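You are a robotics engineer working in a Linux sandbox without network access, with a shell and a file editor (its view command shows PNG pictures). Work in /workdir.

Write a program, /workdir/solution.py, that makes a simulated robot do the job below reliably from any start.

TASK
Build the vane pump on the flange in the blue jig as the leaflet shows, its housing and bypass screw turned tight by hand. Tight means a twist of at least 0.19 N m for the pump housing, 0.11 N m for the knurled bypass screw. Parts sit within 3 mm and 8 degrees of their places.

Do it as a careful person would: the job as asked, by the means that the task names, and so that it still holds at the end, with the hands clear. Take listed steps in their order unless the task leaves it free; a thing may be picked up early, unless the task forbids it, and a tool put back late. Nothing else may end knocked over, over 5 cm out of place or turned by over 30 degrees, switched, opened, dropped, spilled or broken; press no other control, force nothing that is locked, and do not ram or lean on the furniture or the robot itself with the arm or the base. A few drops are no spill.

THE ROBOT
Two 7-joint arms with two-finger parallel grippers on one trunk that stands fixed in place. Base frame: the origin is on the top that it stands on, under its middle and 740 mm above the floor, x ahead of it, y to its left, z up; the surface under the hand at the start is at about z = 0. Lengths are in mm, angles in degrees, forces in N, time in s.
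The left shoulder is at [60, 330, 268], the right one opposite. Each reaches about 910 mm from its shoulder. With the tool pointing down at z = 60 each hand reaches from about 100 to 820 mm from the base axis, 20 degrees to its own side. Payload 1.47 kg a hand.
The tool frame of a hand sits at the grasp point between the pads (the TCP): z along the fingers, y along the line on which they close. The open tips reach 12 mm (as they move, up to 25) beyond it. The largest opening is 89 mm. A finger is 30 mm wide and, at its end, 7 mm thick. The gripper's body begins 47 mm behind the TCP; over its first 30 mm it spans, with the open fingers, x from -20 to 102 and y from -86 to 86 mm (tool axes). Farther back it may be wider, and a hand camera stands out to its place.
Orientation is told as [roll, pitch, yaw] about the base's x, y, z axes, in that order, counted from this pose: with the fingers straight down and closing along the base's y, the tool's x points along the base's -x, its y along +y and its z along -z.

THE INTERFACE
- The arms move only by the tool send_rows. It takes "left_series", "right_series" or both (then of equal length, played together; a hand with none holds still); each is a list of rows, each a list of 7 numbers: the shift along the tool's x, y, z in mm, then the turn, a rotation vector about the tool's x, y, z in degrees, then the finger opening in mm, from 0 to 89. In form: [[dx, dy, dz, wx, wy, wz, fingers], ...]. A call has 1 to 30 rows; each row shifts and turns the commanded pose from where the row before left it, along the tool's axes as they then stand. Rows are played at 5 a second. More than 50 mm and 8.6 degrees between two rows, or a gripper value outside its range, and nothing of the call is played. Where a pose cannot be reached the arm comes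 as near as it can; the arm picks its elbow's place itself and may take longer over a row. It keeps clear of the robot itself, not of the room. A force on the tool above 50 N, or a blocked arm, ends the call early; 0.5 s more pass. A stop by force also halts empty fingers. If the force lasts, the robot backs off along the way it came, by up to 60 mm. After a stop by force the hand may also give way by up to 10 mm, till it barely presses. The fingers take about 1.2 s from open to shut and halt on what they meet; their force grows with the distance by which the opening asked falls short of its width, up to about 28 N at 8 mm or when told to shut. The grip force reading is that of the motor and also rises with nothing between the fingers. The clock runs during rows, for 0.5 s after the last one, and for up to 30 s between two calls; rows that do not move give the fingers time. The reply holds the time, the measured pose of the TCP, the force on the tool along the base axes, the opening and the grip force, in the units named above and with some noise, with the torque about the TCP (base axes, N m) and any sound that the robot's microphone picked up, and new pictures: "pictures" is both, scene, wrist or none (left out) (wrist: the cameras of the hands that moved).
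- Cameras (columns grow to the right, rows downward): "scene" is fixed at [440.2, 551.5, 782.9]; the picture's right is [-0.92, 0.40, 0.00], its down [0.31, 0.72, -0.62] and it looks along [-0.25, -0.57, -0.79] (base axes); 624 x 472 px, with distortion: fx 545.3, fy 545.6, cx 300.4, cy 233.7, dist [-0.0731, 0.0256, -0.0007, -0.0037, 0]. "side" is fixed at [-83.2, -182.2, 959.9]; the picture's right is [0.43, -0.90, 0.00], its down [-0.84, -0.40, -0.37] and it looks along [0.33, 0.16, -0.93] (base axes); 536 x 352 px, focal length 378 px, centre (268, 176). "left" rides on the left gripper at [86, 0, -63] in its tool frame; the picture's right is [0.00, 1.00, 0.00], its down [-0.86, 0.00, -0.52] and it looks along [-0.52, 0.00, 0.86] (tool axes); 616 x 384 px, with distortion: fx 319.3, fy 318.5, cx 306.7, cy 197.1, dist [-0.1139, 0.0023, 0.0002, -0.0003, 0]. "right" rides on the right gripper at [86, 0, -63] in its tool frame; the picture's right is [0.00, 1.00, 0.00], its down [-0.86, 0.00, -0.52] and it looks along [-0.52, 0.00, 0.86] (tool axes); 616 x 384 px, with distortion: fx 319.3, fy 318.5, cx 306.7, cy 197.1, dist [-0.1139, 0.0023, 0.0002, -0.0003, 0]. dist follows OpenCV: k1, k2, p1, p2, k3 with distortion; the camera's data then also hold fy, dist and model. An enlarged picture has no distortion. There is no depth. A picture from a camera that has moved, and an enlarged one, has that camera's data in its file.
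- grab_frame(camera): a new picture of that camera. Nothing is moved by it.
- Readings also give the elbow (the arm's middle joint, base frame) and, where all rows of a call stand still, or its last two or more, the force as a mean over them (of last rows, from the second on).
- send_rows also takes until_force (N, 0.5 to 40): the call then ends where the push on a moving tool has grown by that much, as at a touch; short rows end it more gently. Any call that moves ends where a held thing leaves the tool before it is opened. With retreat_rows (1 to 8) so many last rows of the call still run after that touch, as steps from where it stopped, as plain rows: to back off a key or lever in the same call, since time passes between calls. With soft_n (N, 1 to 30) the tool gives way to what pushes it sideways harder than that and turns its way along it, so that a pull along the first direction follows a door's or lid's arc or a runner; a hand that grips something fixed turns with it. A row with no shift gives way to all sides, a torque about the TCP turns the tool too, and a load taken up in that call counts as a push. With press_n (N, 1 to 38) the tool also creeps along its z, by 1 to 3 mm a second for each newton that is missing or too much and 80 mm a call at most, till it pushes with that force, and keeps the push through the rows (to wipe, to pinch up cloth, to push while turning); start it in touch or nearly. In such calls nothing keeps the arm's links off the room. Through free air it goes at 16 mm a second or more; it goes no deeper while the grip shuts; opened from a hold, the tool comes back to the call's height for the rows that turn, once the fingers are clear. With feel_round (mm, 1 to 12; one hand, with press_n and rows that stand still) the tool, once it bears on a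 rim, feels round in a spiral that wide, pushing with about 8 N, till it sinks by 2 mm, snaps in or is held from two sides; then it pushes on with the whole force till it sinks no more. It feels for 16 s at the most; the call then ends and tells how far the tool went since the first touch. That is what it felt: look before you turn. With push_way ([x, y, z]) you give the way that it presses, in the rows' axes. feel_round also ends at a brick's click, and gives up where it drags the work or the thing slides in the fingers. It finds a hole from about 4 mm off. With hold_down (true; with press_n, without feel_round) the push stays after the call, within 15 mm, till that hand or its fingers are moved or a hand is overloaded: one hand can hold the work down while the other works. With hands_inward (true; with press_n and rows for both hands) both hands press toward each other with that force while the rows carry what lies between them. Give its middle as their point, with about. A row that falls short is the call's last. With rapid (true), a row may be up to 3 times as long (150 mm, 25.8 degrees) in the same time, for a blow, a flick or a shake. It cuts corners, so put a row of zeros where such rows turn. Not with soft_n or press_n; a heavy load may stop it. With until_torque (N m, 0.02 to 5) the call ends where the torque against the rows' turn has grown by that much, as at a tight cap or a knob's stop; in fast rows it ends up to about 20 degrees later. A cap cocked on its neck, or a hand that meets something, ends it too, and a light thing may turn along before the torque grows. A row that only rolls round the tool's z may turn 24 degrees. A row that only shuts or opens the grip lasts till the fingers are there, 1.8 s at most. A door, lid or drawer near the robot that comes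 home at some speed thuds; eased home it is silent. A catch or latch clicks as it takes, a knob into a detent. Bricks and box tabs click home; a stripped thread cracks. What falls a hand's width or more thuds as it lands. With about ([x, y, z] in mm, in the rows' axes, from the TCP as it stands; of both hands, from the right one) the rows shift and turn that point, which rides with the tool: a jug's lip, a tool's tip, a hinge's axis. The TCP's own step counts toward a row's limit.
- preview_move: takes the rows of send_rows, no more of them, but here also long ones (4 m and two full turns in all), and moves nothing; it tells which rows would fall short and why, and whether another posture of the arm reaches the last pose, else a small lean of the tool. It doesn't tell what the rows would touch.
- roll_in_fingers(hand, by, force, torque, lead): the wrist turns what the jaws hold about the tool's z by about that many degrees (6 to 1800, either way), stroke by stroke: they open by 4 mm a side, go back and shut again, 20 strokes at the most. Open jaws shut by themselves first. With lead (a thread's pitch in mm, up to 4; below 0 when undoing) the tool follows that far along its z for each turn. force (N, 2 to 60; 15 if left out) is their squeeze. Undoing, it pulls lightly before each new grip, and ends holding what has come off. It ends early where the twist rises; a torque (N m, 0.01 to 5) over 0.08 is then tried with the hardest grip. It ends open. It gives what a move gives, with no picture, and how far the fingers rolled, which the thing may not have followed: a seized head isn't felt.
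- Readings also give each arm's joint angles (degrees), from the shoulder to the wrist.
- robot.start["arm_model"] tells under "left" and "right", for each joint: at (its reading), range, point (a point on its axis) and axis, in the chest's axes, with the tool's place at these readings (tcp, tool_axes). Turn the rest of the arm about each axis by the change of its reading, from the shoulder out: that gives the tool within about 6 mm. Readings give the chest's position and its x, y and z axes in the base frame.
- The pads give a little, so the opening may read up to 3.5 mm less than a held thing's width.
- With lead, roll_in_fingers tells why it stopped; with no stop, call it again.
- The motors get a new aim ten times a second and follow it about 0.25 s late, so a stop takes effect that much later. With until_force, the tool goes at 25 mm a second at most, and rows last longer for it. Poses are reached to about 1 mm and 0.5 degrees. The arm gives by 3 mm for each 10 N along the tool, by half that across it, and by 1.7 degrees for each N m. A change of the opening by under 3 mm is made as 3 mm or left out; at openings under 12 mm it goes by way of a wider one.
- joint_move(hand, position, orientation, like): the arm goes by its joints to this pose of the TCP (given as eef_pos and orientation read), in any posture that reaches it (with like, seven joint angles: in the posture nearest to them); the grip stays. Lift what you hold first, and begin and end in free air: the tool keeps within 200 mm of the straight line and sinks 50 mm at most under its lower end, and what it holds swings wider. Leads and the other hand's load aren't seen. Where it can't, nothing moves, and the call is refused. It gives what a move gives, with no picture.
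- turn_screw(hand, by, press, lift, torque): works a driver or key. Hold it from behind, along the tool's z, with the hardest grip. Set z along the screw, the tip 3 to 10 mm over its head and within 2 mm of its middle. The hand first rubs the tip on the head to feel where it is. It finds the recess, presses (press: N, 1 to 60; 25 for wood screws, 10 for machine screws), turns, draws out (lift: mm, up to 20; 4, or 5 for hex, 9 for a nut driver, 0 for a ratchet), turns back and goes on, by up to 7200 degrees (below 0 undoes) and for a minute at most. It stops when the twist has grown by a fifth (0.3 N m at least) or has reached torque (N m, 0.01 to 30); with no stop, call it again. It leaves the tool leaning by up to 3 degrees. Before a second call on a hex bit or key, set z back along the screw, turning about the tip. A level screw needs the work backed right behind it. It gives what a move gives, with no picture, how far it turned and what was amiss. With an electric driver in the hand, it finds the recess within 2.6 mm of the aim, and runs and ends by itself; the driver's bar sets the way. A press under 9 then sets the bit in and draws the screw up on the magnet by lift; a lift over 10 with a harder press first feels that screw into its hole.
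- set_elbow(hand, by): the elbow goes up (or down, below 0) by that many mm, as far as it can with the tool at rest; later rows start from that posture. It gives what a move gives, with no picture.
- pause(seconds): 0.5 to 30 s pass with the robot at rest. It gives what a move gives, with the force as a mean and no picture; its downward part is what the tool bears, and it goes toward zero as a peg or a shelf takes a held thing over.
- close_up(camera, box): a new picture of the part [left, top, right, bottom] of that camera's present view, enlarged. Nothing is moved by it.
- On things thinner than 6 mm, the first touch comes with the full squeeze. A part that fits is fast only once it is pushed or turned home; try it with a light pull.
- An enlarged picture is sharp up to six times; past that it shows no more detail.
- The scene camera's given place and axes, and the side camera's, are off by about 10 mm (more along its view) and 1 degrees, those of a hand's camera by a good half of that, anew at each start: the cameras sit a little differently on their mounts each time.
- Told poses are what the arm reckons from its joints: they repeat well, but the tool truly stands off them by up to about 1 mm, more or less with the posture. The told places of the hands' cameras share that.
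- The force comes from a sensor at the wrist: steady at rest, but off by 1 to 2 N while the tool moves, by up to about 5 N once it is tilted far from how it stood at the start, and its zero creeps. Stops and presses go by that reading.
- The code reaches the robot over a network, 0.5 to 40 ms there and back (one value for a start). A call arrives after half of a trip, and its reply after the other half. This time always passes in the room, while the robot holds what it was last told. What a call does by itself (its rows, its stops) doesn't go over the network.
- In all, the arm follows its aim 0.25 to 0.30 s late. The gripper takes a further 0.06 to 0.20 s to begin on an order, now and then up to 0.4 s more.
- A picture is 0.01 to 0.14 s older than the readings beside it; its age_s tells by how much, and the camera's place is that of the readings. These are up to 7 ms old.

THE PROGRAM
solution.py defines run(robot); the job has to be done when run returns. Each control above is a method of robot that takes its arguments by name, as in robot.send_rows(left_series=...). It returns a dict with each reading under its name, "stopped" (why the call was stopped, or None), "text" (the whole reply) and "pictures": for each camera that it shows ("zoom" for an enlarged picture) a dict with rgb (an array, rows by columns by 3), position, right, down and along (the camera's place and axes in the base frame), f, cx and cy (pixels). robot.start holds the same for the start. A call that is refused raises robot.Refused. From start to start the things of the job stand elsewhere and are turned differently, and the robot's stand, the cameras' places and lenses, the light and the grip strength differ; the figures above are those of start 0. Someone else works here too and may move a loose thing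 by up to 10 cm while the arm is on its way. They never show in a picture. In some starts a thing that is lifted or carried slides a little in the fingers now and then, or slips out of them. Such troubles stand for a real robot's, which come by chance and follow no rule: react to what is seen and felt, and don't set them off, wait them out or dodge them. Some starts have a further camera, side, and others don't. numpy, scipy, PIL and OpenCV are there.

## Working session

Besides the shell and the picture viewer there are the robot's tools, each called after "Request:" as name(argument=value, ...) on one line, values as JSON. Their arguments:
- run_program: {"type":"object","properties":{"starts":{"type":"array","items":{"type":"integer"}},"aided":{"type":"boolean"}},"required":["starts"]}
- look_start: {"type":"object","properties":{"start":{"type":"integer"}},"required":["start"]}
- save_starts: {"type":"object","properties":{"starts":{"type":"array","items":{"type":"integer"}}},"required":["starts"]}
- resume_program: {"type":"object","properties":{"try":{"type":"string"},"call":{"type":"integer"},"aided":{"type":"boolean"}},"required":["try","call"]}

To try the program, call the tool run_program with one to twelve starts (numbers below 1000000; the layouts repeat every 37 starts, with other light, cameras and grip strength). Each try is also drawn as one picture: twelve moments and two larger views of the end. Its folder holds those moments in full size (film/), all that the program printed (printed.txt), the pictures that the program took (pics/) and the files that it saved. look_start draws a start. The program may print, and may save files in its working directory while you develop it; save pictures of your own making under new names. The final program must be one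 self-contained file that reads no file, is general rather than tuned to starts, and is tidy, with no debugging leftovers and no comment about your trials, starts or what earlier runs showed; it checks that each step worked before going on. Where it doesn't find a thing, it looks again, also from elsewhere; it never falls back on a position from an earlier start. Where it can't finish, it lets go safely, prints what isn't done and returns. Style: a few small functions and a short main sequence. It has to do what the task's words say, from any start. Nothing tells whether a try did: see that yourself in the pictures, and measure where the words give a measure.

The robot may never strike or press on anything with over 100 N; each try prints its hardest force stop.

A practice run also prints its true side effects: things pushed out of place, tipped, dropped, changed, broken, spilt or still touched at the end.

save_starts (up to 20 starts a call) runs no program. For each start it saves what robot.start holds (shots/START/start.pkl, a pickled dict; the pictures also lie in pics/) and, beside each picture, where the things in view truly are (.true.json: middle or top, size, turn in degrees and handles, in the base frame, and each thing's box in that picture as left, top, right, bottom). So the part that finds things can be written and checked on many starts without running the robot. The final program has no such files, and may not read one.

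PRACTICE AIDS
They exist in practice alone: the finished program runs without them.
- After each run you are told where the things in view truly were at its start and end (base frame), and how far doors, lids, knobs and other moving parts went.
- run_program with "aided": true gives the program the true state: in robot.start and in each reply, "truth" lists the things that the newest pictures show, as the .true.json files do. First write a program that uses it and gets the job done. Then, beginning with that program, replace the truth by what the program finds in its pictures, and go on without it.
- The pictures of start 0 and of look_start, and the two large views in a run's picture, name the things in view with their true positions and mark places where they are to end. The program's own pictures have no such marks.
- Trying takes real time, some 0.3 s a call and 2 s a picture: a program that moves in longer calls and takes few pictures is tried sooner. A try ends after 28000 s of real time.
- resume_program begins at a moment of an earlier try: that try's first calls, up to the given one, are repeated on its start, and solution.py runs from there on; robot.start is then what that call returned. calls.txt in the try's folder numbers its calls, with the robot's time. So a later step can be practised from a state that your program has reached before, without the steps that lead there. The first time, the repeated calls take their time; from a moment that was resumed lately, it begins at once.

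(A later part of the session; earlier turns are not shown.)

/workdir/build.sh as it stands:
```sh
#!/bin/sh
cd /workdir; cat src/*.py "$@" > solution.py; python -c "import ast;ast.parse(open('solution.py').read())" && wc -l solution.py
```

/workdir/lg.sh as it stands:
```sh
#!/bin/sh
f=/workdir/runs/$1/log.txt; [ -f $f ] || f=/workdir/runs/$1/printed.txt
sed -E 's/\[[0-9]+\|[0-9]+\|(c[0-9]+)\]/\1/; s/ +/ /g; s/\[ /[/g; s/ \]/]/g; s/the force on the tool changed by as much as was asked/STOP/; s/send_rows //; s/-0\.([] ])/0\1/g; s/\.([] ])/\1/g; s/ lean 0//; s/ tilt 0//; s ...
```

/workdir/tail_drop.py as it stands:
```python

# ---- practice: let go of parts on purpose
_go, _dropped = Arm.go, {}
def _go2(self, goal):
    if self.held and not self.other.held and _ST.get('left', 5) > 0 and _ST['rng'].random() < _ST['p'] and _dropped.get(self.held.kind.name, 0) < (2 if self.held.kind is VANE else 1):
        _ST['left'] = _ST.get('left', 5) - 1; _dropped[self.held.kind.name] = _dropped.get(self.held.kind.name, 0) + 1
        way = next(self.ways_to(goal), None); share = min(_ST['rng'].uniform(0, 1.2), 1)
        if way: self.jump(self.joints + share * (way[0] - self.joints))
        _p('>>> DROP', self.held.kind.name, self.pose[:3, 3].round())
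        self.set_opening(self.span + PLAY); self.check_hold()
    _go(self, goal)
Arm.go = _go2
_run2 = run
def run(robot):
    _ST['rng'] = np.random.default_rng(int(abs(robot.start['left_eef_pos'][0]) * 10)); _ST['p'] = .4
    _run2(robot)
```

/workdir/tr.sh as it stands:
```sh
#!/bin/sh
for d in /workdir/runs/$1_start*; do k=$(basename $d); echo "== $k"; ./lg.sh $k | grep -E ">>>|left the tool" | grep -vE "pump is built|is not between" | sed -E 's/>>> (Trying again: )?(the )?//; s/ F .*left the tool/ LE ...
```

```bash
cd /workdir && cat src/f_arm.py src/i_grasp.py
```

```text
# ---------------------------------------------------------------- moving an arm

STILL, HOVER, PLAY = np.zeros(6), 100, 9
CAMERA_MOUNT = shift(86, 0, -63) @ spin('y', -31) @ spin('z', 90)
EASY_JOINTS = np.array([50, -25, -15, 125, -5, 70, 0])
PARKED = np.array([-60, -20, 0, 110, 0, 80, -90.0])
LOW_AIR = block(HERE, 4000, 4000, -100, 60)


class Arm:
    def __init__(self, robot, side, bench):
        self.robot, self.side, self.bench = robot, side, bench
        self.foot = np.array([60, 330 * SIDES[side]])
        self.other = self.held = self.grip = self.span = self.taken_from = None
        self.opening = 89
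        self.load = np.zeros((0, 4))
        self.camera_error = np.eye(4)
        self.read(robot.start)
        self.aim = self.pose
        self.lens = View(robot.start['pictures'][side])
        self.mount = inv(self.pose) @ self.lens.told

    def read(self, reply):
        turn = Rotation.from_euler('xyz', reply[f'{self.side}_orientation'], degrees=True).as_matrix()
        self.pose = make_pose(reply[f'{self.side}_eef_pos'], turn) @ FINGERS_DOWN
        self.joints = np.array(reply[f'{self.side}_joint angles'], float)
        self.force = np.array(reply[f'{self.side}_wrist_force'], float)
        self.moment = np.array(reply[f'{self.side}_moment'], float)
        self.width = reply[f'{self.side}_grip_width']
        return reply['stopped']

    def view_of(self, picture):
        fingers = [block(self.pose @ shift(y=sign * (self.width / 2 + 7)), 32, 15, -50, tip_reach(self.width) + 0.5)
                   for sign in (1, -1)]
        return View(picture, self.camera_error, fingers)

    def picture(self):
        return self.view_of(self.robot.grab_frame(camera=self.side)['pictures'][self.side])

    def close_up(self, point, radius):
        """An enlarged picture of what lies within the radius of the point."""
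        self.lens.pose = self.pose @ self.mount @ self.camera_error
        half = np.clip(radius * self.lens.pixels_per_mm(point), 20, self.lens.size[1] / 2 - 1)
        middle = np.clip(self.lens.project(point), half, self.lens.size - 1 - half)
        box = [int(value) for value in np.r_[middle - half, middle + half]]
        return self.view_of(self.robot.close_up(camera=self.side, box=box)['pictures']['zoom'])

    def send(self, steps, **options):
        rows = [[*map(float, step), float(self.opening)] for step in steps]
        for first in range(0, len(rows), 30):
            stopped = self.read(self.robot.send_rows(**{f'{self.side}_series': rows[first:first + 30]}, **options))
            if stopped:
                return stopped
        return None

    def move(self, goal, speed=100, **options):
        """Goes straight to the goal at a speed in mm a second; tells why it stopped early, if it did."""
        start, step = self.aim, step_between(self.aim, goal)
        count = int(max(norm(step[:3]) * 5 / speed, norm(step[3:]) / 8)) + 1
        way = [from_step(step * k / count) for k in range(count + 1)]
        stopped = self.send([step_between(*pair) for pair in zip(way, way[1:])] + [STILL], **options)
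        share = step_between(start, self.pose)[:3] @ step[:3] / max(step[:3] @ step[:3], 1e-6)
        self.aim = start @ from_step(step * share) if stopped else goal
        if abs(step_between(self.aim, self.pose)).max() > 4:
            self.aim = self.pose
        self.check_hold()
        return stopped

    def approach(self, goal):
        """A careful move that is to touch nothing on its way."""
        self.move(goal, speed=25, until_force=7)
        check(abs(step_between(goal, self.pose)).max() < 3, f'the {self.side} hand was held up')

    def touch_down(self, depth):
        self.move(shift(z=-depth) @ self.aim, speed=5, until_force=3)

    def roll(self, angle, pace, **options):
        stopped = self.send([[0, 0, 0, 0, 0, pace]] * (angle // pace), **options)
        self.aim = self.pose if stopped else self.aim @ spin('z', angle)
        return stopped

    def feel_round(self):
        self.send([STILL] * 3, press_n=6, feel_round=3, push_way=(-self.pose[2, :3]).tolist())
        self.aim = self.pose

    def set_opening(self, opening):
        self.opening = opening
        self.send([STILL] * 3)

    def take(self, thing, grip):
        self.span = thing.span()
        self.set_opening(max(self.span - 12, 0))
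        sag = step_between(thing.pose @ grip, self.pose)
        self.held, self.grip, self.taken_from = thing, grip @ shift(sag[0], 0, sag[2]), thing.pose
        thing.hands += 1
        hull = hull_points(drum(inv(grip), thing.kind.width / 2, 0, thing.kind.height))[::3]
        self.load = np.c_[hull, np.zeros(len(hull))]
        self.check_hold()

    def check_hold(self):
        if self.held and abs(self.width - self.span) > 2.5:
            name = self.held.kind.name
            self.release()
            raise Trouble(f'the {name} is not between the fingers')

    def release(self):
        self.held.pose = self.pose @ inv(self.grip)
        self.set_opening(self.span + PLAY)
        self.held.hands -= 1
        self.held, self.load = None, np.zeros((0, 4))

    def set_down(self, pose):
        self.travel(above(pose @ self.grip, HOVER), pose @ self.grip)
        self.move(pose @ self.grip, speed=25, until_force=5)
        self.release()
        self.move(above(self.aim, HOVER))

    def rise(self):
        if self.aim[2, 3] < 150:
            self.move(above(self.aim, 170 - self.aim[2, 3]))

    def withdraw(self):
        """Sets what the hand holds back where it came from, and takes the hand up into free air."""
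        with suppress(Trouble):
            self.rise()
            if self.held:
                self.set_down(self.taken_from)
        self.rise()

    def is_parked(self):
        return abs(self.joints - PARKED).max() < 10

    def effort(self, point):
        return (norm(point[:2] - self.foot) / 400) ** 2 + 0.4 * self.is_parked()

    def gaps(self, joints, in_transit=True):
        """For each posture, its gap to the room and the other arm, and its gap to the arm's own links."""
        frames = link_frames(self.side, joints)
        links = link_balls(self.side, frames)
        hand = place_balls(frames[6], np.vstack([hand_balls(self.width), self.load]))
        own = np.minimum(gap_between_balls(np.concatenate(links[4:] + [hand], -2), np.concatenate(links[:2], -2)),
                         gap_between_balls(hand, links[4]) + 10)
        other_frames = link_frames(self.other.side, self.other.joints if in_transit or self.other.held else PARKED)
        other = np.vstack(link_balls(self.other.side, other_frames) + [place_balls(other_frames[6], hand_balls(89)[6::4])])
        room = gap_to_solids(np.concatenate(links[1:] + [hand] * in_transit, -2), self.bench.solids() + [LOW_AIR] * in_transit)
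        return np.minimum(room, gap_between_balls(np.concatenate(links[1:] + [hand], -2), other)), own

    def ease(self, joints):
        """1 for postures with room to move in every way, 0 or less for those with none."""
        frames = link_frames(self.side, joints)
        room, own = self.gaps(joints, in_transit=False)
        margin = np.minimum(joints - JOINT_LOW, JOINT_HIGH - joints) / [15, 15, 15, 12, 15, 15, 25]
        agility = np.linalg.svd(jacobian(self.side, frames), compute_uv=False)[:, -1]
        return np.min([(room - 8) / 30, (own - 13) / 30, margin.min(-1) - 0.2, (agility - 0.08) / 0.2,
                       (frames[2][:, 2, 3] - 250) / 150], 0).clip(max=1)

    def posture_for(self, poses):
        """The best posture at the first pose from which the tool can go straight through the rest, and its ease."""
        joints = np.vstack([self.joints, SEEDS])
        ease = np.ones(len(joints))
        for pose in poses[::-1]:
            joints, solved = solve_joints(self.side, pose, joints)
            if not solved.any():
                return None, 0
            joints = joints[solved]
            ease = np.minimum(ease[solved], self.ease(joints))
        swing = norm(joints - self.joints, axis=1) / (300 if self.held else 1500)
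        best = np.argmax(ease - swing - norm((joints - EASY_JOINTS)[:, :6], axis=1) / 700 - 2 * (ease < 0.1))
        return (joints[best], ease[best]) if ease[best] > 0 else (None, 0)

    def way_is_free(self, start, end):
        share = np.linspace(0, 1, int(abs(end - start).max() / 3) + 3)
        room, own = self.gaps(start + share[:, None] * (end - start))
        from_ends = np.minimum(share, 1 - share) * abs(end - start).max()
        nearer = np.where(share < 0.5, 0, -1)
        return ((room > np.minimum(room[nearer] - 3 + from_ends, 25)) & (own > np.minimum(own[nearer] - 3, 25))).all()

    def extend(self, ways, posture):
        """Adds a way to the posture, from where the ways begin or from the nearest of their ends, if one is free."""
        for way in ways[:1] + sorted(ways[1:], key=lambda way: norm(way[-1] - posture))[:1]:
            if self.way_is_free(way[-1], posture):
                ways.append(way + [posture])
                return True
        return False

    def ways_to(self, goal):
        """Postures by way of which free, straight joint moves lead to the goal, the most direct first."""
        if self.way_is_free(self.joints, goal):
            yield [goal]
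        detours = np.random.default_rng(0).normal(size=(400, 7)) * np.linspace(4, 70, 400)[:, None]
        middles = np.clip((self.joints + goal) / 2 + detours, JOINT_LOW + 10, JOINT_HIGH - 10)
        room, own = self.gaps(middles)
        trees = [[self.joints]], [[goal]]
        for middle in middles[(room > 35) & (own > 20)]:
            if all([self.extend(tree, middle) for tree in trees]):
                yield trees[0][-1][1:] + trees[1][-1][-2::-1]

    def jump(self, goal):
        """A straight joint move, halved until the tool keeps near the straight line; tells whether the robot took it."""
        tools = link_frames(self.side, np.linspace(self.joints, goal, 9))[6]
        path = tools[:, :3, 3]
        swing = norm(path - np.linspace(path[0], path[-1], 9), axis=1).max()
        if swing < 120 and path[:, 2].min() > path[::8, 2].min() - 30:
            angles = Rotation.from_matrix((tools[-1] @ FINGERS_DOWN)[:3, :3]).as_euler('xyz', degrees=True)
            with suppress(self.robot.Refused):
                stopped = self.read(self.robot.joint_move(hand=self.side, position=path[-1].tolist(),
                                                          orientation=angles.tolist(), like=goal.tolist()))
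                self.aim = self.pose if stopped else tools[-1]
                self.check_hold()
                check(not stopped, f'the {self.side} arm was stopped: {stopped}')
                return True
        return abs(goal - self.joints).max() > 15 and self.jump((self.joints + goal) / 2) and self.jump(goal)

    def go(self, goal):
        check(any(all(map(self.jump, way)) for way in islice(self.ways_to(goal), 4)), f'the {self.side} arm has no free way')

    def park(self):
        if not self.is_parked():
            self.go(PARKED)

    def travel(self, *poses):
        """Goes to the first pose, in a posture that suits the rest as well."""
        goal, _ = self.posture_for(poses)
        check(goal is not None, f'the {self.side} arm cannot reach {poses[-1][:3, 3].round()}')
        if not self.other.held:
            self.other.park()
        self.go(goal)

    def try_travel(self, pose):
        """Goes to the pose if that lies in free air and within reach; tells whether it did."""
        if gap_to_solids(place_balls(pose, hand_balls(self.width)), self.bench.solids() + [LOW_AIR]) < 20:
            return False
        try:
            self.travel(pose)
        except Trouble:
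            return False
        return True


def viewing_pose(point, distance, yaw, slant):
    """The tool pose whose camera looks at the point, along the yaw and slanted from straight down."""
    camera = shift(*point) @ spin('z', yaw) @ spin('y', 180 - slant) @ spin('z', 90) @ shift(z=-distance)
    return camera @ inv(CAMERA_MOUNT)



# ---------------------------------------------------------------- choosing a grip

def above(pose, height):
    """The tool pose raised as straight up as it can go without a sideways move of the jaws."""
    across = pose[..., :3, 1]
    return shift(*np.moveaxis(height * unit([0, 0, 1] - across * across[..., 2:]), -1, 0)) @ pose


def righted(pose, share=1):
    """The tool pose turned about the TCP by that share of the way to fingers down."""
    turn = unit(np.cross(pose[:3, 2], [0, 0, -1])) * (180 - lean(pose)) * share
    return moved(pose, shift(*pose[:3, 3]), np.r_[0, 0, 0, turn])


def way_in(pose, height):
    """From an upright lookout above the tool pose down to it."""
    return [righted(above(pose, height), share) for share in np.linspace(1, 0, 1 + int(190 - lean(pose)) // 25)] + [pose]


def hand_gap(poses, opening, solids):
    return gap_to_solids(place_balls(poses, hand_balls(opening)), solids)


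def awkwardness(poses, thing, bench):
    """0 for upright tool poses with room all round, more for slanted or tight ones, infinite where there is no room."""
    span, solids = thing.span(), solids_near(bench.solids(thing) + COLUMNS, poses[..., :3, 3].reshape(-1, 3).mean(0), 280)
    fits = np.min([hand_gap(shift(z=1) @ poses, width, solids) for width in (span, span + PLAY)], 0) > 0.3
    room = np.zeros(fits.shape)
    room[fits] = np.min([hand_gap(above(poses[fits], height), span + PLAY, solids) for height in (5, 15, 35, 70)], 0)
    return np.where(room > 2.5, 4 * (1 - room.clip(0, 12) / 12) ** 2 + (180 - lean(poses)) / min(span + 4, 30), np.inf)


def upright_grips(kind, slants=(0, 15, 30)):
    """Tool poses in the part's frame, slanted about the fingers' lowest corner."""
    around, slant, roll = combinations(np.arange(0, 360, 180 if kind is VANE else 15), slants, [0, 180])
    corner = spin('z', around) @ shift(np.interp(slant, [0, 30], [min(kind.width / 2 + 2, 15), 5]), 0, kind.tips)
    return corner @ FINGERS_DOWN @ spin('y', slant) @ shift(15, 0, -tip_reach(kind.span)) @ spin('z', roll)


def lying_grips(thing, slants=(40, 55, 70, 90, 110), asides=(-8, 0, 5, 10)):
    """Tool poses in the part's frame, at a slant to its axis and with the part aside from the fingers' middle."""
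    turn, slant, aside, roll = combinations([0] if thing.kind is VANE else [-12, 0, 12], slants, asides, [0, 180])
    pivot = spin('z', thing.uppermost() + turn) @ shift(z=thing.kind.tips + 5)
    depth = 4 if thing.span() == thing.kind.span else 1.3
    return pivot @ FINGERS_DOWN @ spin('y', slant) @ shift(aside, 0, depth - tip_reach(thing.span())) @ spin('z', roll)


def choose_grip(arms, thing, goals, attempt, grips=None):
    """The arm, the grip and the number of the goal that suit both taking the part and setting it there, if any do.

    The later the attempt, the more the choice is left to chance.
    """
    if grips is None:
        grips = upright_grips(thing.kind) if lean(thing.pose) < 45 else lying_grips(thing)
    costs = awkwardness(thing.pose @ grips, thing, arms[0].bench)
    costs += np.random.default_rng(attempt).uniform(0, 0.4 * attempt, len(grips))
    grips, costs = grips[costs < np.inf], costs[costs < np.inf]
    if not len(grips):
        return None
    costs = (costs + awkwardness(goals[:, None] @ grips, thing, arms[0].bench)
             + np.array([arm.effort(thing.middle()) for arm in arms])[:, None, None])
    best, least, strains = None, np.inf, {}

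    def strain(arm, end, poses):
        key = (arm.side, end, *poses[-1][:3, :3].round(2).ravel())
        if key not in strains:
            joints, ease = arm.posture_for(poses)
            strains[key] = 4 * (1 - ease) ** 2 + (abs(joints[4]) > 90) if ease > 0.1 else np.inf
        return strains[key]

    for a, goal, g in zip(*np.unravel_index(np.argsort(costs, axis=None), costs.shape)):
        cost = costs[a, goal, g]
        if cost >= least - 0.3:
            break
        cost += strain(arms[a], 'start', [above(thing.pose @ grips[g], HOVER), thing.pose @ grips[g]])
        if cost < least - 0.1:
            cost += strain(arms[a], 'goal', way_in(goals[goal] @ grips[g], 70))
            if cost < least:
                best, least = (arms[a], grips[g], goal), cost
    return best
```

```bash
cd /workdir && cat src/g_find.py src/h_stock.py; ./build.sh tail_dbg.py tail_drop.py
```

```text
# ---------------------------------------------------------------- finding things

SURVEY = [(370, 130, 0, 0), (90, 130, -130, 15), (200, 470, 90, 10), (390, 420, 0, 5)]
FAINT, SURE, VERY_SURE = 0.28, 0.35, 0.45


def survey(arm, attempt):
    """Wide pictures of the arm's half of the bench, from other places at each attempt."""
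    views, sign = [], SIDES[arm.side]
    offset = np.random.default_rng(attempt).uniform(-70, 70, 3) * min(attempt, 1)
    for x, y, yaw, slant in np.add(SURVEY, [*offset, 0]):
        if any(arm.try_travel(viewing_pose((x, sign * y, 0), height, sign * yaw + turn, slant))
               for turn in (0, 90, -90) for height in (380, 440)):
            views.append(arm.picture())
    return views


def look_around(arm, point, radius, distances):
    """Close pictures of a place, one at about each distance, each from another side."""
    views, sides = [], []
    inward = heading(arm.foot - point[:2])
    target = point + arc(radius / 2, 0, pitch=radius)[:, :3]
    standpoints = [(farther, inward + turn, slant) for farther in (0, 70) for slant in (33, 12)
                   for turn in (-45, 45, 135, -135, 90, -90, 0)]
    for farther, yaw, slant in standpoints:
        if len(views) == len(distances):
            break
        pose = viewing_pose(point, distances[len(views)] + farther, yaw, slant)
        eye = (pose @ CAMERA_MOUNT)[:3, 3]
        tall = [solid for solid in arm.bench.cover() if solid.pose[2, 3] + solid.half[2] > point[2] + 20]
        if (all(unit(eye - point) @ side < 0.9 for side in sides) and in_plain_sight(target, eye, tall).mean() > 0.7
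                and arm.try_travel(pose)):
            views.append(arm.close_up(point, radius))
            sides.append(unit(eye - point))
    return views


def plan_view(views, cover, z, cell):
    """The bench from above, sharp at the height z: a grid of points with their edges and tints."""
    x, y = np.meshgrid(np.arange(-150, 760, cell), np.arange(-800, 800, cell))
    points = np.dstack([x, y, z + 0 * x])
    field, tints, weights = np.zeros(x.shape, complex), np.zeros(points.shape), np.full(x.shape, 0.01)
    for view in views:
        rows, columns = np.nonzero(view.shows(points[::8, ::8]))
        part = np.s_[8 * rows.min():8 * rows.max(), 8 * columns.min():8 * columns.max()]
        weight = view.sample(view.clear_of(cover), points[part]) * unit(view.pose[:3, 3] - points[part])[..., 2] ** 6
        field[part] += weight * edge_field(view.sample(view.tones, points[part]))
        tints[part] += weight[..., None] * view.sample(view.tints(), points[part])
        weights[part] += weight
    return points, field / weights, tints / weights[..., None]


def outline_scores(field, outline, cell):
    """How well the outline agrees with the field's edges at each place."""
    half = int(abs(outline[:, :2]).max() / cell) + 4
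    stencil = np.zeros((2 * half + 1, 2 * half + 1), np.complex64)
    np.add.at(stencil, tuple(np.rint(half - outline[:, 1::-1] / cell).astype(int).T),
              -(outline[:, 3:5] @ [1, -1j]) ** 2 / len(outline))
    return signal.fftconvolve(np.complex64(field), ndimage.gaussian_filter(stencil, 0.5), 'same').real


def scan(views, cover, kind, floors=(0, BOARD_TOP), before=None):
    """Spots where a thing of this kind may lie, by its outline and its tint: scores and poses, the best first.

    With views and their cover from before, a spot counts the more, the more it has changed since.
    """
    cell, spots = 3 if kind.width > 100 else 1.5, []
    yaws = np.arange(0, 360 / (1 if kind is SCREW else kind.turns), max(500 / kind.width, 45 - 20 * cell))
    for floor in floors:
        points, field, tints = plan_view(views, cover, floor + kind.outline[0, 2], cell)
        scores = np.array([outline_scores(field, place_edges(spin('z', yaw), kind.outline), cell) for yaw in yaws])
        alike = np.exp(-(((tints - kind.tint) / [0.17, 0.33, 0.17]) ** 2).sum(-1))
        within, around = [ndimage.uniform_filter(alike, int(size * kind.width / cell)) for size in (0.85, 2)]
        busy = ndimage.gaussian_filter(abs(field), 6) - abs(ndimage.gaussian_filter(field, 6))
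        merit = scores.max(0) + 0.6 * (within - around) + busy * (kind.width < 100)
        if before:
            _, _, earlier = plan_view(*before, floor + kind.outline[0, 2], cell)
            change = np.where(earlier.any(-1), norm((tints - earlier) * [4, 2, 4], axis=-1).clip(max=1), 0.5)
            merit *= 0.3 + ndimage.uniform_filter(change, int(0.7 * kind.width / cell))
        for peak in zip(*np.nonzero((merit == ndimage.maximum_filter(merit, 15)) & (merit > 0.2))):
            spots.append((merit[peak], shift(*points[peak][:2], floor) @ spin('z', yaws[scores[:, *peak].argmax()])))
    distinct = []
    for merit, spot in sorted(spots, key=lambda found: -found[0])[:150]:
        if all(norm((spot - other)[:2, 3]) > max(0.7 * kind.width, 20) for _, other in distinct):
            distinct.append((merit, spot))
    return distinct


def search_roughly(kind, spot, tilt, views, cover):
    """The best pose of a round part near the spot and tilted about so much, by the edges that its turn leaves alike."""
    edges = kind.shape.edges
    blank = kind.shape._replace(edges=edges[abs((edges[:, :2] * edges[:, 3:5]).sum(1)) < 0.1])
    fits, reach = [], 12 + kind.width / 4
    for floor, rise, slant in [(0, 2, 0), (BOARD_TOP, 2, 0)] * (tilt % 90 == 0) + [(max(spot[2, 3] - 4, 5), 10, 25)]:
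        for yaw in range(0, 360 if tilt else 1, 45):
            start = shift(*spot[:2, 3], floor) @ spin('z', heading(spot[:3, 0]) + yaw) @ kind.tilted(tilt)
            frame = start @ shift(z=kind.height * (0.5 if tilt else 0.8)) @ spin('x', -tilt)
            score, pose = search(blank, start, frame, views, (reach, reach, rise, slant, slant, min(tilt, 30)), cover)
            fits.append((score - slant / 500, pose))
    return best_fit(fits)[1]


def recognise(kind, spot, views, cover):
    """Looks for a round part near the spot, upright, lying or aslant; gives its likeness and its pose."""
    fits = []
    for tilt in (0, 90, 30, 60):
        for start in search_roughly(kind, spot, tilt, views, cover) @ spin('z', np.arange(0, 360 / kind.turns, 30)):
            for spread in ((1, 1, 0, 0, 0, 20), (5, 5, 9, 15, 15, 20)):
                score, pose = search(kind.shape, start, start @ shift(z=kind.height / 2), views, spread, cover)
                fits.append((score - spread[3] / 300, pose))
        if best_fit(fits)[0] > VERY_SURE:
            break
    return best_fit(fits)


def recognise_vane(spot, views, cover):
    """Looks for a vane near the spot, however it leans, by how much dark it covers; gives its likeness and its pose."""
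    def pose_at(steps, roll):
        x, y, z, tilt, _, yaw = steps.T
        return spot @ shift(x, y, z + 3) @ spin('z', yaw) @ spin('x', tilt) @ spin('z', roll) @ shift(z=-VANE.height / 2)

    def fit(roll):
        def score(steps, _):
            dark, whole = dark_areas(VANE.shape, pose_at(steps, roll), views, cover)
            return 2 * dark - whole

        rough = pose_at(breed(score, np.array([25, 25, 16, 150, 0, 180]), np.geomspace(5, 0.6, 12)), roll)
        return search(VANE.shape, rough, rough @ shift(z=VANE.height / 2), views, (1.5, 1.5, 2, 6, 6, 6), cover)

    return best_fit([fit(0), fit(90)])


def calibrate(arm, spot):
    """Finds the jig near the spot and, from views of it, how the arm's camera truly sits; gives the jig's pose."""
    views = look_around(arm, (spot @ shift(JIG_MIDDLE, 0, 40))[:3, 3], 95, [280, 180] * 3)
    guesses = spot @ shift(JIG_MIDDLE) @ spin('z', [0, 180]) @ shift(-JIG_MIDDLE)
    fits = [[search(JIG.shape, guess, guess, [view], (16, 16, 16, 0, 0, 4)) for view in views] for guess in guesses]
    guess, fits = max(zip(guesses, fits), key=lambda pair: sum(score for score, _ in pair[1]))
    sights = [(view, pose) for view, (score, pose) in zip(views, fits) if score > SURE]
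    check(len(sights) >= 3, 'the jig is not to be seen')

    def seeming(view, values):
        return view.pose @ inv(view.told @ from_step(values[:6])) @ guess @ from_step(values[6:])

    values = np.zeros(12)
    for reach in (40, 10, 2, 1, 0.7, 0.5):
        misses = [(view, match_edges(JIG.shape, pose if reach > 1 else seeming(view, values), view, min(reach, 1)))
                  for view, pose in sights]
        values = robust_fit(lambda trial: np.concatenate([miss(seeming(view, trial)) for view, miss in misses]),
                            values, (5, 5, 10, 0.6, 0.6, 0.6, 10, 10, 0.02, 0.02, 0.02, 3), reach)
    arm.camera_error = from_step(values[:6])
    return guess @ from_step(values[6:] * [1, 1, 0, 0, 0, 1])


def find_leaflet(views, bench):
    """It stands beyond the jig and faces the robot."""
    spots = [spot for _, spot in scan(views, bench.cover(), LEAFLET, [0])
             if abs(heading(spot[:3, 0])) < 40 and spot[0, 3] > bench.first(JIG).pose[0, 3] + 150]
    score, pose = best_fit([search(LEAFLET.shape._replace(solids=[]), spot, spot, views, (8, 8, 0, 0, 0, 2))
                            for spot in spots[:3]])
    return [Thing(LEAFLET, pose)] if score > FAINT else []


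def find_boards(views, bench):
    """The two kitting boards, the rack along a side of one, and the dark vanes in its pockets."""
    boards = [refine(BOARD.shape, spot, spot, views, (3, 3, 0.01, 0.01, 0.01, 2), bench.cover(), reach=4)
              for _, spot in scan(views, bench.cover(), BOARD, [0])[:2]]
    darkest = [cv2.erode(view.tints()[..., 1], np.ones((5, 5))) for view in views]

    def pocket_brightness(rack):
        tops = (rack @ POCKETS @ shift(z=18))[None, :, :3, 3]
        return np.sort(np.min([view.sample(image, tops)[0] * view.sample(view.clear_of(bench.cover()), tops)[0]
                               for view, image in zip(views, darkest)], 0))[-2:].sum()

    check(boards, 'the kitting boards are not to be seen')
    rack = min((board @ spin('z', turn) for board in boards for turn in range(0, 360, 90)), key=pocket_brightness)
    return [Thing(BOARD, board) for board in boards] + [Thing(RACK, rack)] + [Thing(VANE, pose) for pose in rack @ POCKETS]


def find_bins(views, bench):
    """Blue things other than the jig are bins, to be left alone with all that is in them."""
    points, _, tints = plan_view(views, bench.cover() + bench.first(JIG).solids(), 30, 3)
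    labels, _ = ndimage.label(ndimage.binary_dilation(ndimage.binary_opening(tints[..., 2] > 0.25), iterations=4))
    corners = [(points[patch][0, 0, :2], points[patch][-1, -1, :2]) for patch in ndimage.find_objects(labels)]
    return [block(shift(*(low + high) / 2), *(high - low), 0, 65) for low, high in corners if min(high - low) > 60]


def close_views(arms, point, radius, distance):
    views = []
    for arm in sorted(arms, key=lambda arm: arm.effort(point)):
        views += look_around(arm, point, radius, [distance] * (2 - len(views)))
    return views


def free_end_up(vane, bench):
    """A vane's ends are alike: the one with more room round it counts as its top."""
    return max(vane, vane @ END_FOR_END, key=lambda pose: gap_at((shift(z=25) @ pose @ shift(z=30))[:3, 3], bench.solids()))


def inspect(arms, kind, spot):
    """Looks closely at a spot; if the part is there, notes it as the next of its kind to be taken."""
    bench = arms[0].bench
    spot = make_pose([*spot[:2, 3], bench.floor_under(spot[:3, 3], kind.width / 4)], spot[:3, :3])
    views = close_views(arms, (spot @ shift(z=kind.height / 3))[:3, 3], kind.radius + 20, 210)
    cover = solids_near(bench.cover(), spot[:3, 3], 150)
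    if kind is VANE and views:
        for view in views:
            view.dark *= view.clear_of([solid for thing in bench.loose(VANE) + bench.loose(PLATE) for solid in thing.solids()])
        score, pose = recognise_vane(spot, views, cover)
        pose = free_end_up(pose, bench)
    else:
        score, pose = recognise(kind, spot, views, cover)
    found = score > SURE and not bench.part_at(Thing(kind, pose).middle())
    if found:
        bench.things.insert(0, Thing(kind, pose))
    return found


def find_parts(arms, kind, spots, count=1):
    """Inspects the first spots until so many parts of the kind are found; tells whether they were."""
    for spot in [spot for merit, spot in spots if merit > 0.35][:6]:
        if count and inspect(arms, kind, spot):
            count -= 1
    return not count


def find_again(arms, thing):
    """Looks for a part under the place where it was last, then round about, then all over the bench."""
    bench, last = arms[0].bench, shift(*thing.middle()[:2])

    def found_in(views):
        spots = scan(views, bench.cover(), thing.kind, before=bench.first_sight)
        return find_parts(arms, thing.kind, sorted(spots, key=lambda spot: norm((spot[1] - last)[:2, 3]) / 400 - spot[0]))

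    bench.forget(thing)
    if not (inspect(arms, thing.kind, last) or found_in(close_views(arms, last[:3, 3], 200, 320))):
        found_in([view for arm in arms for view in survey(arm, 0)])


def next_part(arms, kind, attempt):
    """A loose part of the kind; if none is known, the whole bench is searched."""
    bench = arms[0].bench
    if not bench.loose(kind):
        find_parts(arms, kind, scan([view for arm in arms for view in survey(arm, attempt + 1)], bench.cover(), kind))
    check(bench.loose(kind), f'no {kind.name} is to be seen')
    return bench.loose(kind)[0]


def get_bearings(arms):
    """Surveys the bench, calibrates the hands' cameras on the jig and finds everything else."""
    bench = arms[0].bench
    for attempt in range(4):
        try:
            bench.things = []
            pictures = [(arm, view) for arm in arms for view in survey(arm, attempt)]
            views = [view for _, view in pictures]
            _, spot = best_fit(scan(views, bench.cover(), JIG, [0]))
            check(spot is not None, 'the jig is not to be seen')
            bench.things = [Thing(JIG, spot, fitted=True)]
            for arm in arms[::-1]:
                bench.first(JIG).pose = calibrate(arm, bench.first(JIG).pose)
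            for arm, view in pictures:
                view.pose = view.told @ arm.camera_error
            bench.things += find_leaflet(views, bench)
            check(bench.loose(LEAFLET) or attempt > 1, 'the leaflet is not to be seen')
            bench.things += find_boards(views, bench)
            bench.bins = find_bins(views, bench)
            for kind, count in ((HOUSING, 1), (PLATE, 2), (RING, 1), (ROTOR, 1), (SCREW, 1)):
                find_parts(arms, kind, scan(views, bench.cover() + bench.first(JIG).solids(), kind), count)
            bench.first_sight = views, bench.cover()
            return
        except Trouble as trouble:
            print(f'Looking again: {trouble}')
    raise Trouble('the jig and the kitting boards were not found')
1647 solution.py
```

Request:
run_program(starts=[28,13,2,16], aided=true)

```text
start 28: the program ran to its end; ended at 1072 s after 532 calls; force stops 0; side effects: none; picture: runs/033_start28/film.png
truly, at the start (base frame, mm): carbon end plate middle [233.0, 222.0, 9.0], turned 94.0 degrees; slotted rotor middle [401.0, 164.0, 11.0], turned 166.0 degrees; cam ring middle [146.0, 105.0, 11.0], turned 154.0 degrees; carbon vane middle [179.0, -139.0, 19.0], turned 9.0 degrees; carbon vane middle [185.0, -178.0, 19.0], turned 9.0 degrees; carbon vane middle [192.0, -218.0, 19.0], turned 9.0 degrees; carbon vane middle [198.0, -257.0, 19.0], turned 9.0 degrees; carbon end plate middle [68.0, 215.0, 5.0], turned 100.0 degrees; pump housing middle [331.0, -154.0, 42.0], turned -168.0 degrees; knurled bypass screw middle [418.0, -195.0, 12.0], turned -73.0 degrees; leaflet middle [594.0, 41.0, 133.0], turned -86.0 degrees; kitting board middle [241.0, -190.0, 12.0], turned -81.0 degrees; brass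 elbow middle [591.0, -426.0, 12.0], turned -83.0 degrees; brass elbow middle [591.0, -475.0, 12.0], turned 178.0 degrees
truly, at the end (base frame, mm): carbon end plate middle [300.0, 79.0, 49.0], turned 90.0 degrees; slotted rotor middle [300.0, 80.0, 64.0], turned -136.0 degrees; cam ring middle [300.0, 80.0, 64.0], turned -90.0 degrees; carbon vane middle [290.0, 91.0, 64.0], turned -45.0 degrees; carbon vane middle [311.0, 90.0, 64.0], turned -136.0 degrees; carbon vane middle [290.0, 70.0, 64.0], turned 45.0 degrees; carbon vane middle [309.0, 71.0, 64.0], turned -45.0 degrees; carbon end plate middle [300.0, 79.0, 80.0], turned 90.0 degrees; pump housing middle [300.0, 80.0, 68.0], turned 160.0 degrees; knurled bypass screw middle [300.0, 8.0, 33.0], turned 109.0 degrees
The pump is built.

start 13: the program ran to its end; ended at 1159 s after 577 calls; force stops 0; side effects: none; picture: runs/033_start13/film.png
truly, at the start (base frame, mm): carbon end plate middle [373.0, 303.0, 13.0], turned -78.0 degrees; slotted rotor middle [419.0, -124.0, 11.0], turned 32.0 degrees; cam ring middle [268.0, 289.0, 19.0], turned 11.0 degrees; carbon vane middle [190.0, -172.0, 19.0], turned -6.0 degrees; carbon vane middle [186.0, -212.0, 19.0], turned -6.0 degrees; carbon vane middle [182.0, -251.0, 19.0], turned -6.0 degrees; carbon vane middle [177.0, -291.0, 19.0], turned -6.0 degrees; carbon end plate middle [97.0, -47.0, 5.0], turned -76.0 degrees; pump housing middle [356.0, -236.0, 39.0], turned 51.0 degrees; knurled bypass screw middle [221.0, -418.0, 12.0], turned 151.0 degrees; kitting board middle [237.0, -237.0, 12.0], turned -96.0 degrees; leaflet middle [604.0, -75.0, 133.0], turned -86.0 degrees; kitting board middle [312.0, 224.0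, 4.0], turned -76.0 degrees
truly, at the end (base frame, mm): carbon end plate middle [300.0, -21.0, 80.0], turned 90.0 degrees; slotted rotor middle [300.0, -21.0, 64.0], turned 135.0 degrees; cam ring middle [300.0, -20.0, 64.0], turned 90.0 degrees; carbon end plate middle [300.0, -20.0, 49.0], turned 90.0 degrees; pump housing middle [300.0, -20.0, 68.0], turned 36.0 degrees; knurled bypass screw middle [300.0, -92.0, 33.0], turned -171.0 degrees
The pump is built.

start 2: the program ran to its end; ended at 1885 s after 989 calls; force stops 0; side effects: none; picture: runs/033_start2/film.png
truly, at the start (base frame, mm): carbon end plate middle [426.0, 534.0, 10.0], turned -76.0 degrees; slotted rotor middle [214.0, 236.0, 11.0], turned 179.0 degrees; cam ring middle [293.0, 543.0, 19.0], turned -109.0 degrees; carbon end plate middle [415.0, 383.0, 13.0], turned -11.0 degrees; pump housing middle [413.0, 11.0, 34.0], turned 119.0 degrees; knurled bypass screw middle [443.0, -67.0, 12.0], turned -103.0 degrees; leaflet middle [579.0, 166.0, 133.0], turned -91.0 degrees; kitting board middle [340.0, 446.0, 4.0], turned -102.0 degrees; kitting board middle [214.0, -66.0, 12.0], turned -121.0 degrees
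truly, at the end (base frame, mm): carbon end plate middle [300.0, 180.0, 49.0], turned -90.0 degrees; slotted rotor middle [300.0, 180.0, 64.0], turned 44.0 degrees; cam ring middle [300.0, 180.0, 64.0], turned -90.0 degrees; carbon vane middle [290.0, 169.0, 64.0], turned 48.0 degrees; carbon vane middle [310.0, 170.0, 64.0], turned -47.0 degrees; carbon vane middle [286.0, 62.0, 6.0], turned 112.0 degrees; carbon end plate middle [415.0, 383.0, 13.0], turned -11.0 degrees; pump housing middle [413.0, 11.0, 34.0], turned 119.0 degrees; knurled bypass screw middle [443.0, -67.0, 12.0], turned -103.0 degrees
Stopped, as the vane 3 could not be fitted. Not done: vane 3, vane 4, upper end plate, housing, bypass screw.

start 16: the program ran to its end; ended at 1939 s after 991 calls; force stops 0; side effects: none; picture: runs/033_start16/film.png
truly, at the start (base frame, mm): carbon end plate middle [326.0, 370.0, 11.0], turned -167.0 degrees; slotted rotor middle [260.0, 467.0, 11.0], turned 75.0 degrees; cam ring middle [163.0, 67.0, 11.0], turned -37.0 degrees; carbon vane middle [245.0, -72.0, 19.0], turned 2.0 degrees; carbon vane middle [246.0, -112.0, 19.0], turned 2.0 degrees; carbon vane middle [248.0, -152.0, 19.0], turned 2.0 degrees; carbon vane middle [249.0, -192.0, 19.0], turned 2.0 degrees; carbon end plate middle [410.0, 192.0, 5.0], turned 9.0 degrees; pump housing middle [421.0, -84.0, 39.0], turned -92.0 degrees; knurled bypass screw middle [163.0, -267.0, 12.0], turned -167.0 degrees; kitting board middle [300.0, -131.0, 12.0], turned -88.0 degrees; leaflet middle [613.0, 65.0, 133.0], turned -89.0 degrees; kitting board middle [248.0, 266.0, 4.0], turned -88.0 degrees; brass elbow middle [591.0, -426.0, 12.0], turned -83.0 degrees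; brass elbow middle [591.0, -475.0, 12.0], turned 178.0 degrees; parts bin middle [640.0, -450.0, 30.0], turned -90.0 degrees
truly, at the end (base frame, mm): carbon end plate middle [326.0, 370.0, 11.0], turned -167.0 degrees; slotted rotor middle [300.0, 80.0, 64.0], turned 135.0 degrees; cam ring middle [300.0, 79.0, 64.0], turned 90.0 degrees; carbon vane middle [290.0, 90.0, 64.0], turned 135.0 degrees; carbon vane middle [519.0, -84.0, 11.0], turned 71.0 degrees; carbon vane middle [290.0, 71.0, 64.0], turned -135.0 degrees; carbon vane middle [310.0, 70.0, 64.0], turned -44.0 degrees; carbon end plate middle [300.0, 80.0, 49.0], turned -91.0 degrees; pump housing middle [421.0, -85.0, 39.0], turned -92.0 degrees; knurled bypass screw middle [163.0, -267.0, 12.0], turned -167.0 degrees
Stopped, as the vane 4 could not be fitted. Not done: vane 4, upper end plate, housing, bypass screw.
```

```bash
cd /workdir && ./tr.sh 033 40
```

```text
== 033_start13
c103 DROP rotor [372 -73 148];c149 DROP cam ring [322 25 174];c215 DROP vane [310 -100 124];c240 DROP vane [336 29 153];c262 no hand could grip the vane where it lay;c272 no hand could grip the vane where it lay;c341 right arm has no free way;
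== 033_start16
c83 DROP end plate [336 105 146];c124 DROP rotor [292 439 142];c195 DROP vane [546 -61 479];c246 DROP vane [361 -24 266];c419 no vane is to be seen;c474 no vane is to be seen;c561 no vane is to be seen;c624 no vane is to be seen;c697 no vane is to be seen;c753 no vane is to be seen;c802 no vane is to be seen;c853 no vane is to be seen;c903 no vane is to be seen;c973 no vane is to be seen;c974 Stopped, as the vane 4 could not be fitted Not done: vane 4, upper end plate, housing;
== 033_start2
c83 [421.4 541.9 129.8] LEFT ;c115 DROP rotor [302 177 166];c207 DROP vane [265 50 157];c321 DROP vane [256 90 215];c449 no vane is to be seen;c514 no vane is to be seen;c573 no vane is to be seen;c662 no vane is to be seen;c747 no vane is to be seen;c803 no vane is to be seen;c850 no vane is to be seen;c918 no vane is to be seen;c971 no vane is to be seen;c972 Stopped, as the vane 3 could not be fitted Not done: vane 3, vane 4, upper end plate,;
== 033_start28
c148 [172.9 -139 139.4] LEFT ;c157 vane is no longer where it was;c235 DROP vane [409 -47 271];c310 DROP housing [336 -136 158];c394 DROP bypass screw [344 -40 137];c415 right hand was held up;
```

```bash
cd /workdir && cat lr.sh && grep -n "DROP" runs/033_start2/log.txt runs/033_start16/log.txt; ./lr.sh 033_start2 320 450 200
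```

```text
#!/bin/sh
# lr.sh run from to [width]
/workdir/lg.sh $1 | awk -v a=$2 -v b=$3 '{n=substr($1,2)+0} n>=a && n<=b' | grep -v "search jig" | sed -E 's/ true \[[^]]*\]//g; s/#[0-9]+ //; s/end plate/P/; s/bypass screw/S/; s/Trying again: //; s/ Mz [^ ]+ yaw [^ ]+//; s/it sank and bears.*/sank/; s/it found no way there; nothing//; s/[{}]//g; s/.until_force.: /UF/; s/\.[0-9]([] ])/\1/g' | awk '!($2=="search" && $1==p){print} {p=($2=="search")?$1:""}' | cut -c1-${4:-120}
runs/033_start2/log.txt:35:[245|264|c115] >>> DROP rotor [302. 177. 166.]
runs/033_start2/log.txt:67:[414|448|c207] >>> DROP vane [265.  50. 157.]
runs/033_start2/log.txt:91:[620|649|c321] >>> DROP vane [256.  90. 215.]
runs/033_start16/log.txt:21:[196|209|c83] >>> DROP end plate [336. 105. 146.]
runs/033_start16/log.txt:36:[297|334|c124] >>> DROP rotor [292. 439. 142.]
runs/033_start16/log.txt:62:[421|464|c195] >>> DROP vane [546. -61. 479.]
runs/033_start16/log.txt:72:[530|571|c246] >>> DROP vane [361. -24. 266.]
c321 >>> DROP vane [256 90 215]
c323 >>> the vane is not between the fingers
c330 recognise vane 2 [261 84 10] 0.22 [282 62 3] lean 24 err [-3 0 -2] yaw 72 tilt 90
c334 scan vane 2 0.85@285,62 0.63@261,58 0.62@352,84 0.61@244,80
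c338 recognise vane 2 [285 62 0] 0.34 [282 63 -0] lean 17 err [-3 1 -6] yaw 88 tilt 90
c342 recognise vane 2 [244 80 14] 0.00 [260 55 10] lean 4 err [1 1 -0] yaw 36
c346 recognise vane 2 [261 58 0] 0.15 [285 64 5] lean 26 err [-0 2 -0] yaw 88 tilt 90
c350 recognise vane 2 [352 83 14] 0.00 [356 77 21] lean 29 err [70 15 15] yaw -54 tilt 90
c354 recognise vane 2 [189 56 8] 0.00 [198 52 27] lean 31 err [-60 -1 16] yaw 59
c358 recognise vane 2 [238 152 10] 0.20 [257 171 20] lean 11 err [-32 2 -43] yaw -42
c377 scan vane 8 0.73@288,64 0.57@260,56 0.47@9,-670 0.46@540,-570
c383 recognise vane 2 [288 64 0] 0.32 [282 63 -2] lean 17 err [-3 1 -8] yaw 86 tilt 90
c387 recognise vane 2 [259 56 0] 0.14 [284 63 4] lean 19 err [-1 1 -1] yaw 89 tilt 90
c391 recognise vane 2 [249 80 14] 0.00 [259 54 11] lean 7 err [0 0 0] yaw -33
c395 recognise vane 2 [352 76 14] 0.00 [354 76 21] lean 30 err [68 14 15] yaw -55 tilt 90
c399 recognise vane 2 [246 244 14] 0.00 [253 243 22] lean 30 err [-36 74 -41] yaw 14
c403 recognise vane 2 [352 244 14] 0.00 [353 242 22] lean 27 err [43 72 -42] yaw -66
c421 scan vane 8 0.68@723,-306 0.66@286,64 0.64@442,-664 0.64@87,-484
c421 recognise vane 0 [723 -306 0] 0.00 [723 -306 11] err [437 -368 5] yaw 68 tilt 90
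c427 recognise vane 2 [286 64 0] 0.24 [283 63 0] lean 15 err [-2 1 -5] yaw -88 tilt 90
c433 recognise vane 2 [442 -663 0] 0.03 [427 -677 -13] lean 8 err [168 -731 -24] yaw 36
c438 recognise vane 2 [87 -483 0] 0.06 [85 -504 0] lean 51 err [-173 -558 -10] yaw -82
c444 recognise vane 2 [442 -501 0] 0.00 [415 -524 7] lean 34 err [156 -578 -3] yaw -63
c449 recognise vane 2 [91 -504 0] 0.05 [82 -514 13] lean 33 err [-177 -568 2] yaw -33
c449 >>> no vane is to be seen
```

```bash
cd /workdir && ./lr.sh 033_start16 194 245 200; ./lr.sh 033_start16 360 480 200
```

```text
c195 >>> DROP vane [546 -61 479]
c197 >>> the vane is not between the fingers
c197 recognise vane 0 [568 -64 92] 0.00 [568 -64 11] err [279 -154 -53] yaw 44
c197 scan vane 0 
c218 scan vane 8 1.17@380,126 0.66@624,-263 0.64@78,-689 0.63@51,-708
c224 recognise vane 2 [379 125 0] 0.68 [381 125 2] lean 88 err [2 0 0] tilt 90
c224 GRIP vane left slant 90 yaw 124
c226 search vane 0.59 [-0 0 0 0 0 1] [381 125 2] lean 88 err [2 0 0] yaw 1 tilt 90
c230 UF3 [391 113 26] F [-0 0 0] w 20 STOP 
c237 search vane 0.48 [0 -1 0 0 0 -3] [329 -22 182] lean 40 err [-0 1 1] tilt 142
c364 search rotor 0.73 [0 -0 0 0 0 -0] [299 79 64] err [-1 -0 0]
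c367 UF12 [314 65 103] F [1 2 1] w 4 None 
c371 search rotor 0.74 [0 0 0 0 0 -0] [299 80 64] err [-1 0 0] yaw -1
c395 scan vane 8 0.76@710,-491 0.66@543,727 0.65@556,-786 0.65@432,-636
c397 recognise vane 1 [709 -491 0] 0.00 [725 -486 11] lean 35 err [206 -402 0] yaw 59 tilt 134
c402 recognise vane 2 [543 727 0] 0.00 [515 734 -4] lean 17 err [225 644 -68] yaw 83
c407 recognise vane 2 [556 -786 0] 0.00 [547 -800 -14] lean 15 err [28 -716 -25] yaw -38 tilt 134
c411 recognise vane 2 [432 -636 0] 0.00 [405 -657 3] lean 34 err [-113 -573 -7] yaw 4 tilt 134
c415 recognise vane 2 [564 -593 0] 0.00 [584 -599 -11] lean 24 err [65 -515 -22] yaw -13 tilt 134
c419 recognise vane 2 [552 -636 0] 0.00 [575 -624 -10] lean 18 err [56 -540 -21] yaw -14 tilt 134
c419 >>> no vane is to be seen
c440 scan vane 8 0.77@458,-576 0.62@446,-704 0.59@84,-575 0.59@458,-598
c444 recognise vane 2 [457 -576 0] 0.00 [452 -597 0] lean 29 err [-66 -513 -10] yaw -14 tilt 134
c448 recognise vane 2 [445 -704 0] 0.00 [454 -679 -9] lean 23 err [-64 -595 -20] yaw -31 tilt 134
c452 recognise vane 2 [84 -575 0] 0.00 [77 -597 -7] lean 17 err [-441 -513 -18] yaw -63 tilt 134
c456 recognise vane 2 [457 -597 0] 0.00 [479 -603 -13] lean 15 err [-39 -519 -24] yaw -22 tilt 134
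c461 recognise vane 2 [337 323 8] 0.00 [344 338 9] lean 22 err [54 248 -54] yaw -42
c474 recognise vane 2 [-127 -96 0] 0.00 [-127 -117 -1] lean 22 err [-417 -188 -65] yaw -2
c474 >>> no vane is to be seen
c478 refused joint_move  [-287 -277 734] [151 7 43] [51 -106 33 142 6 -28 1]
```

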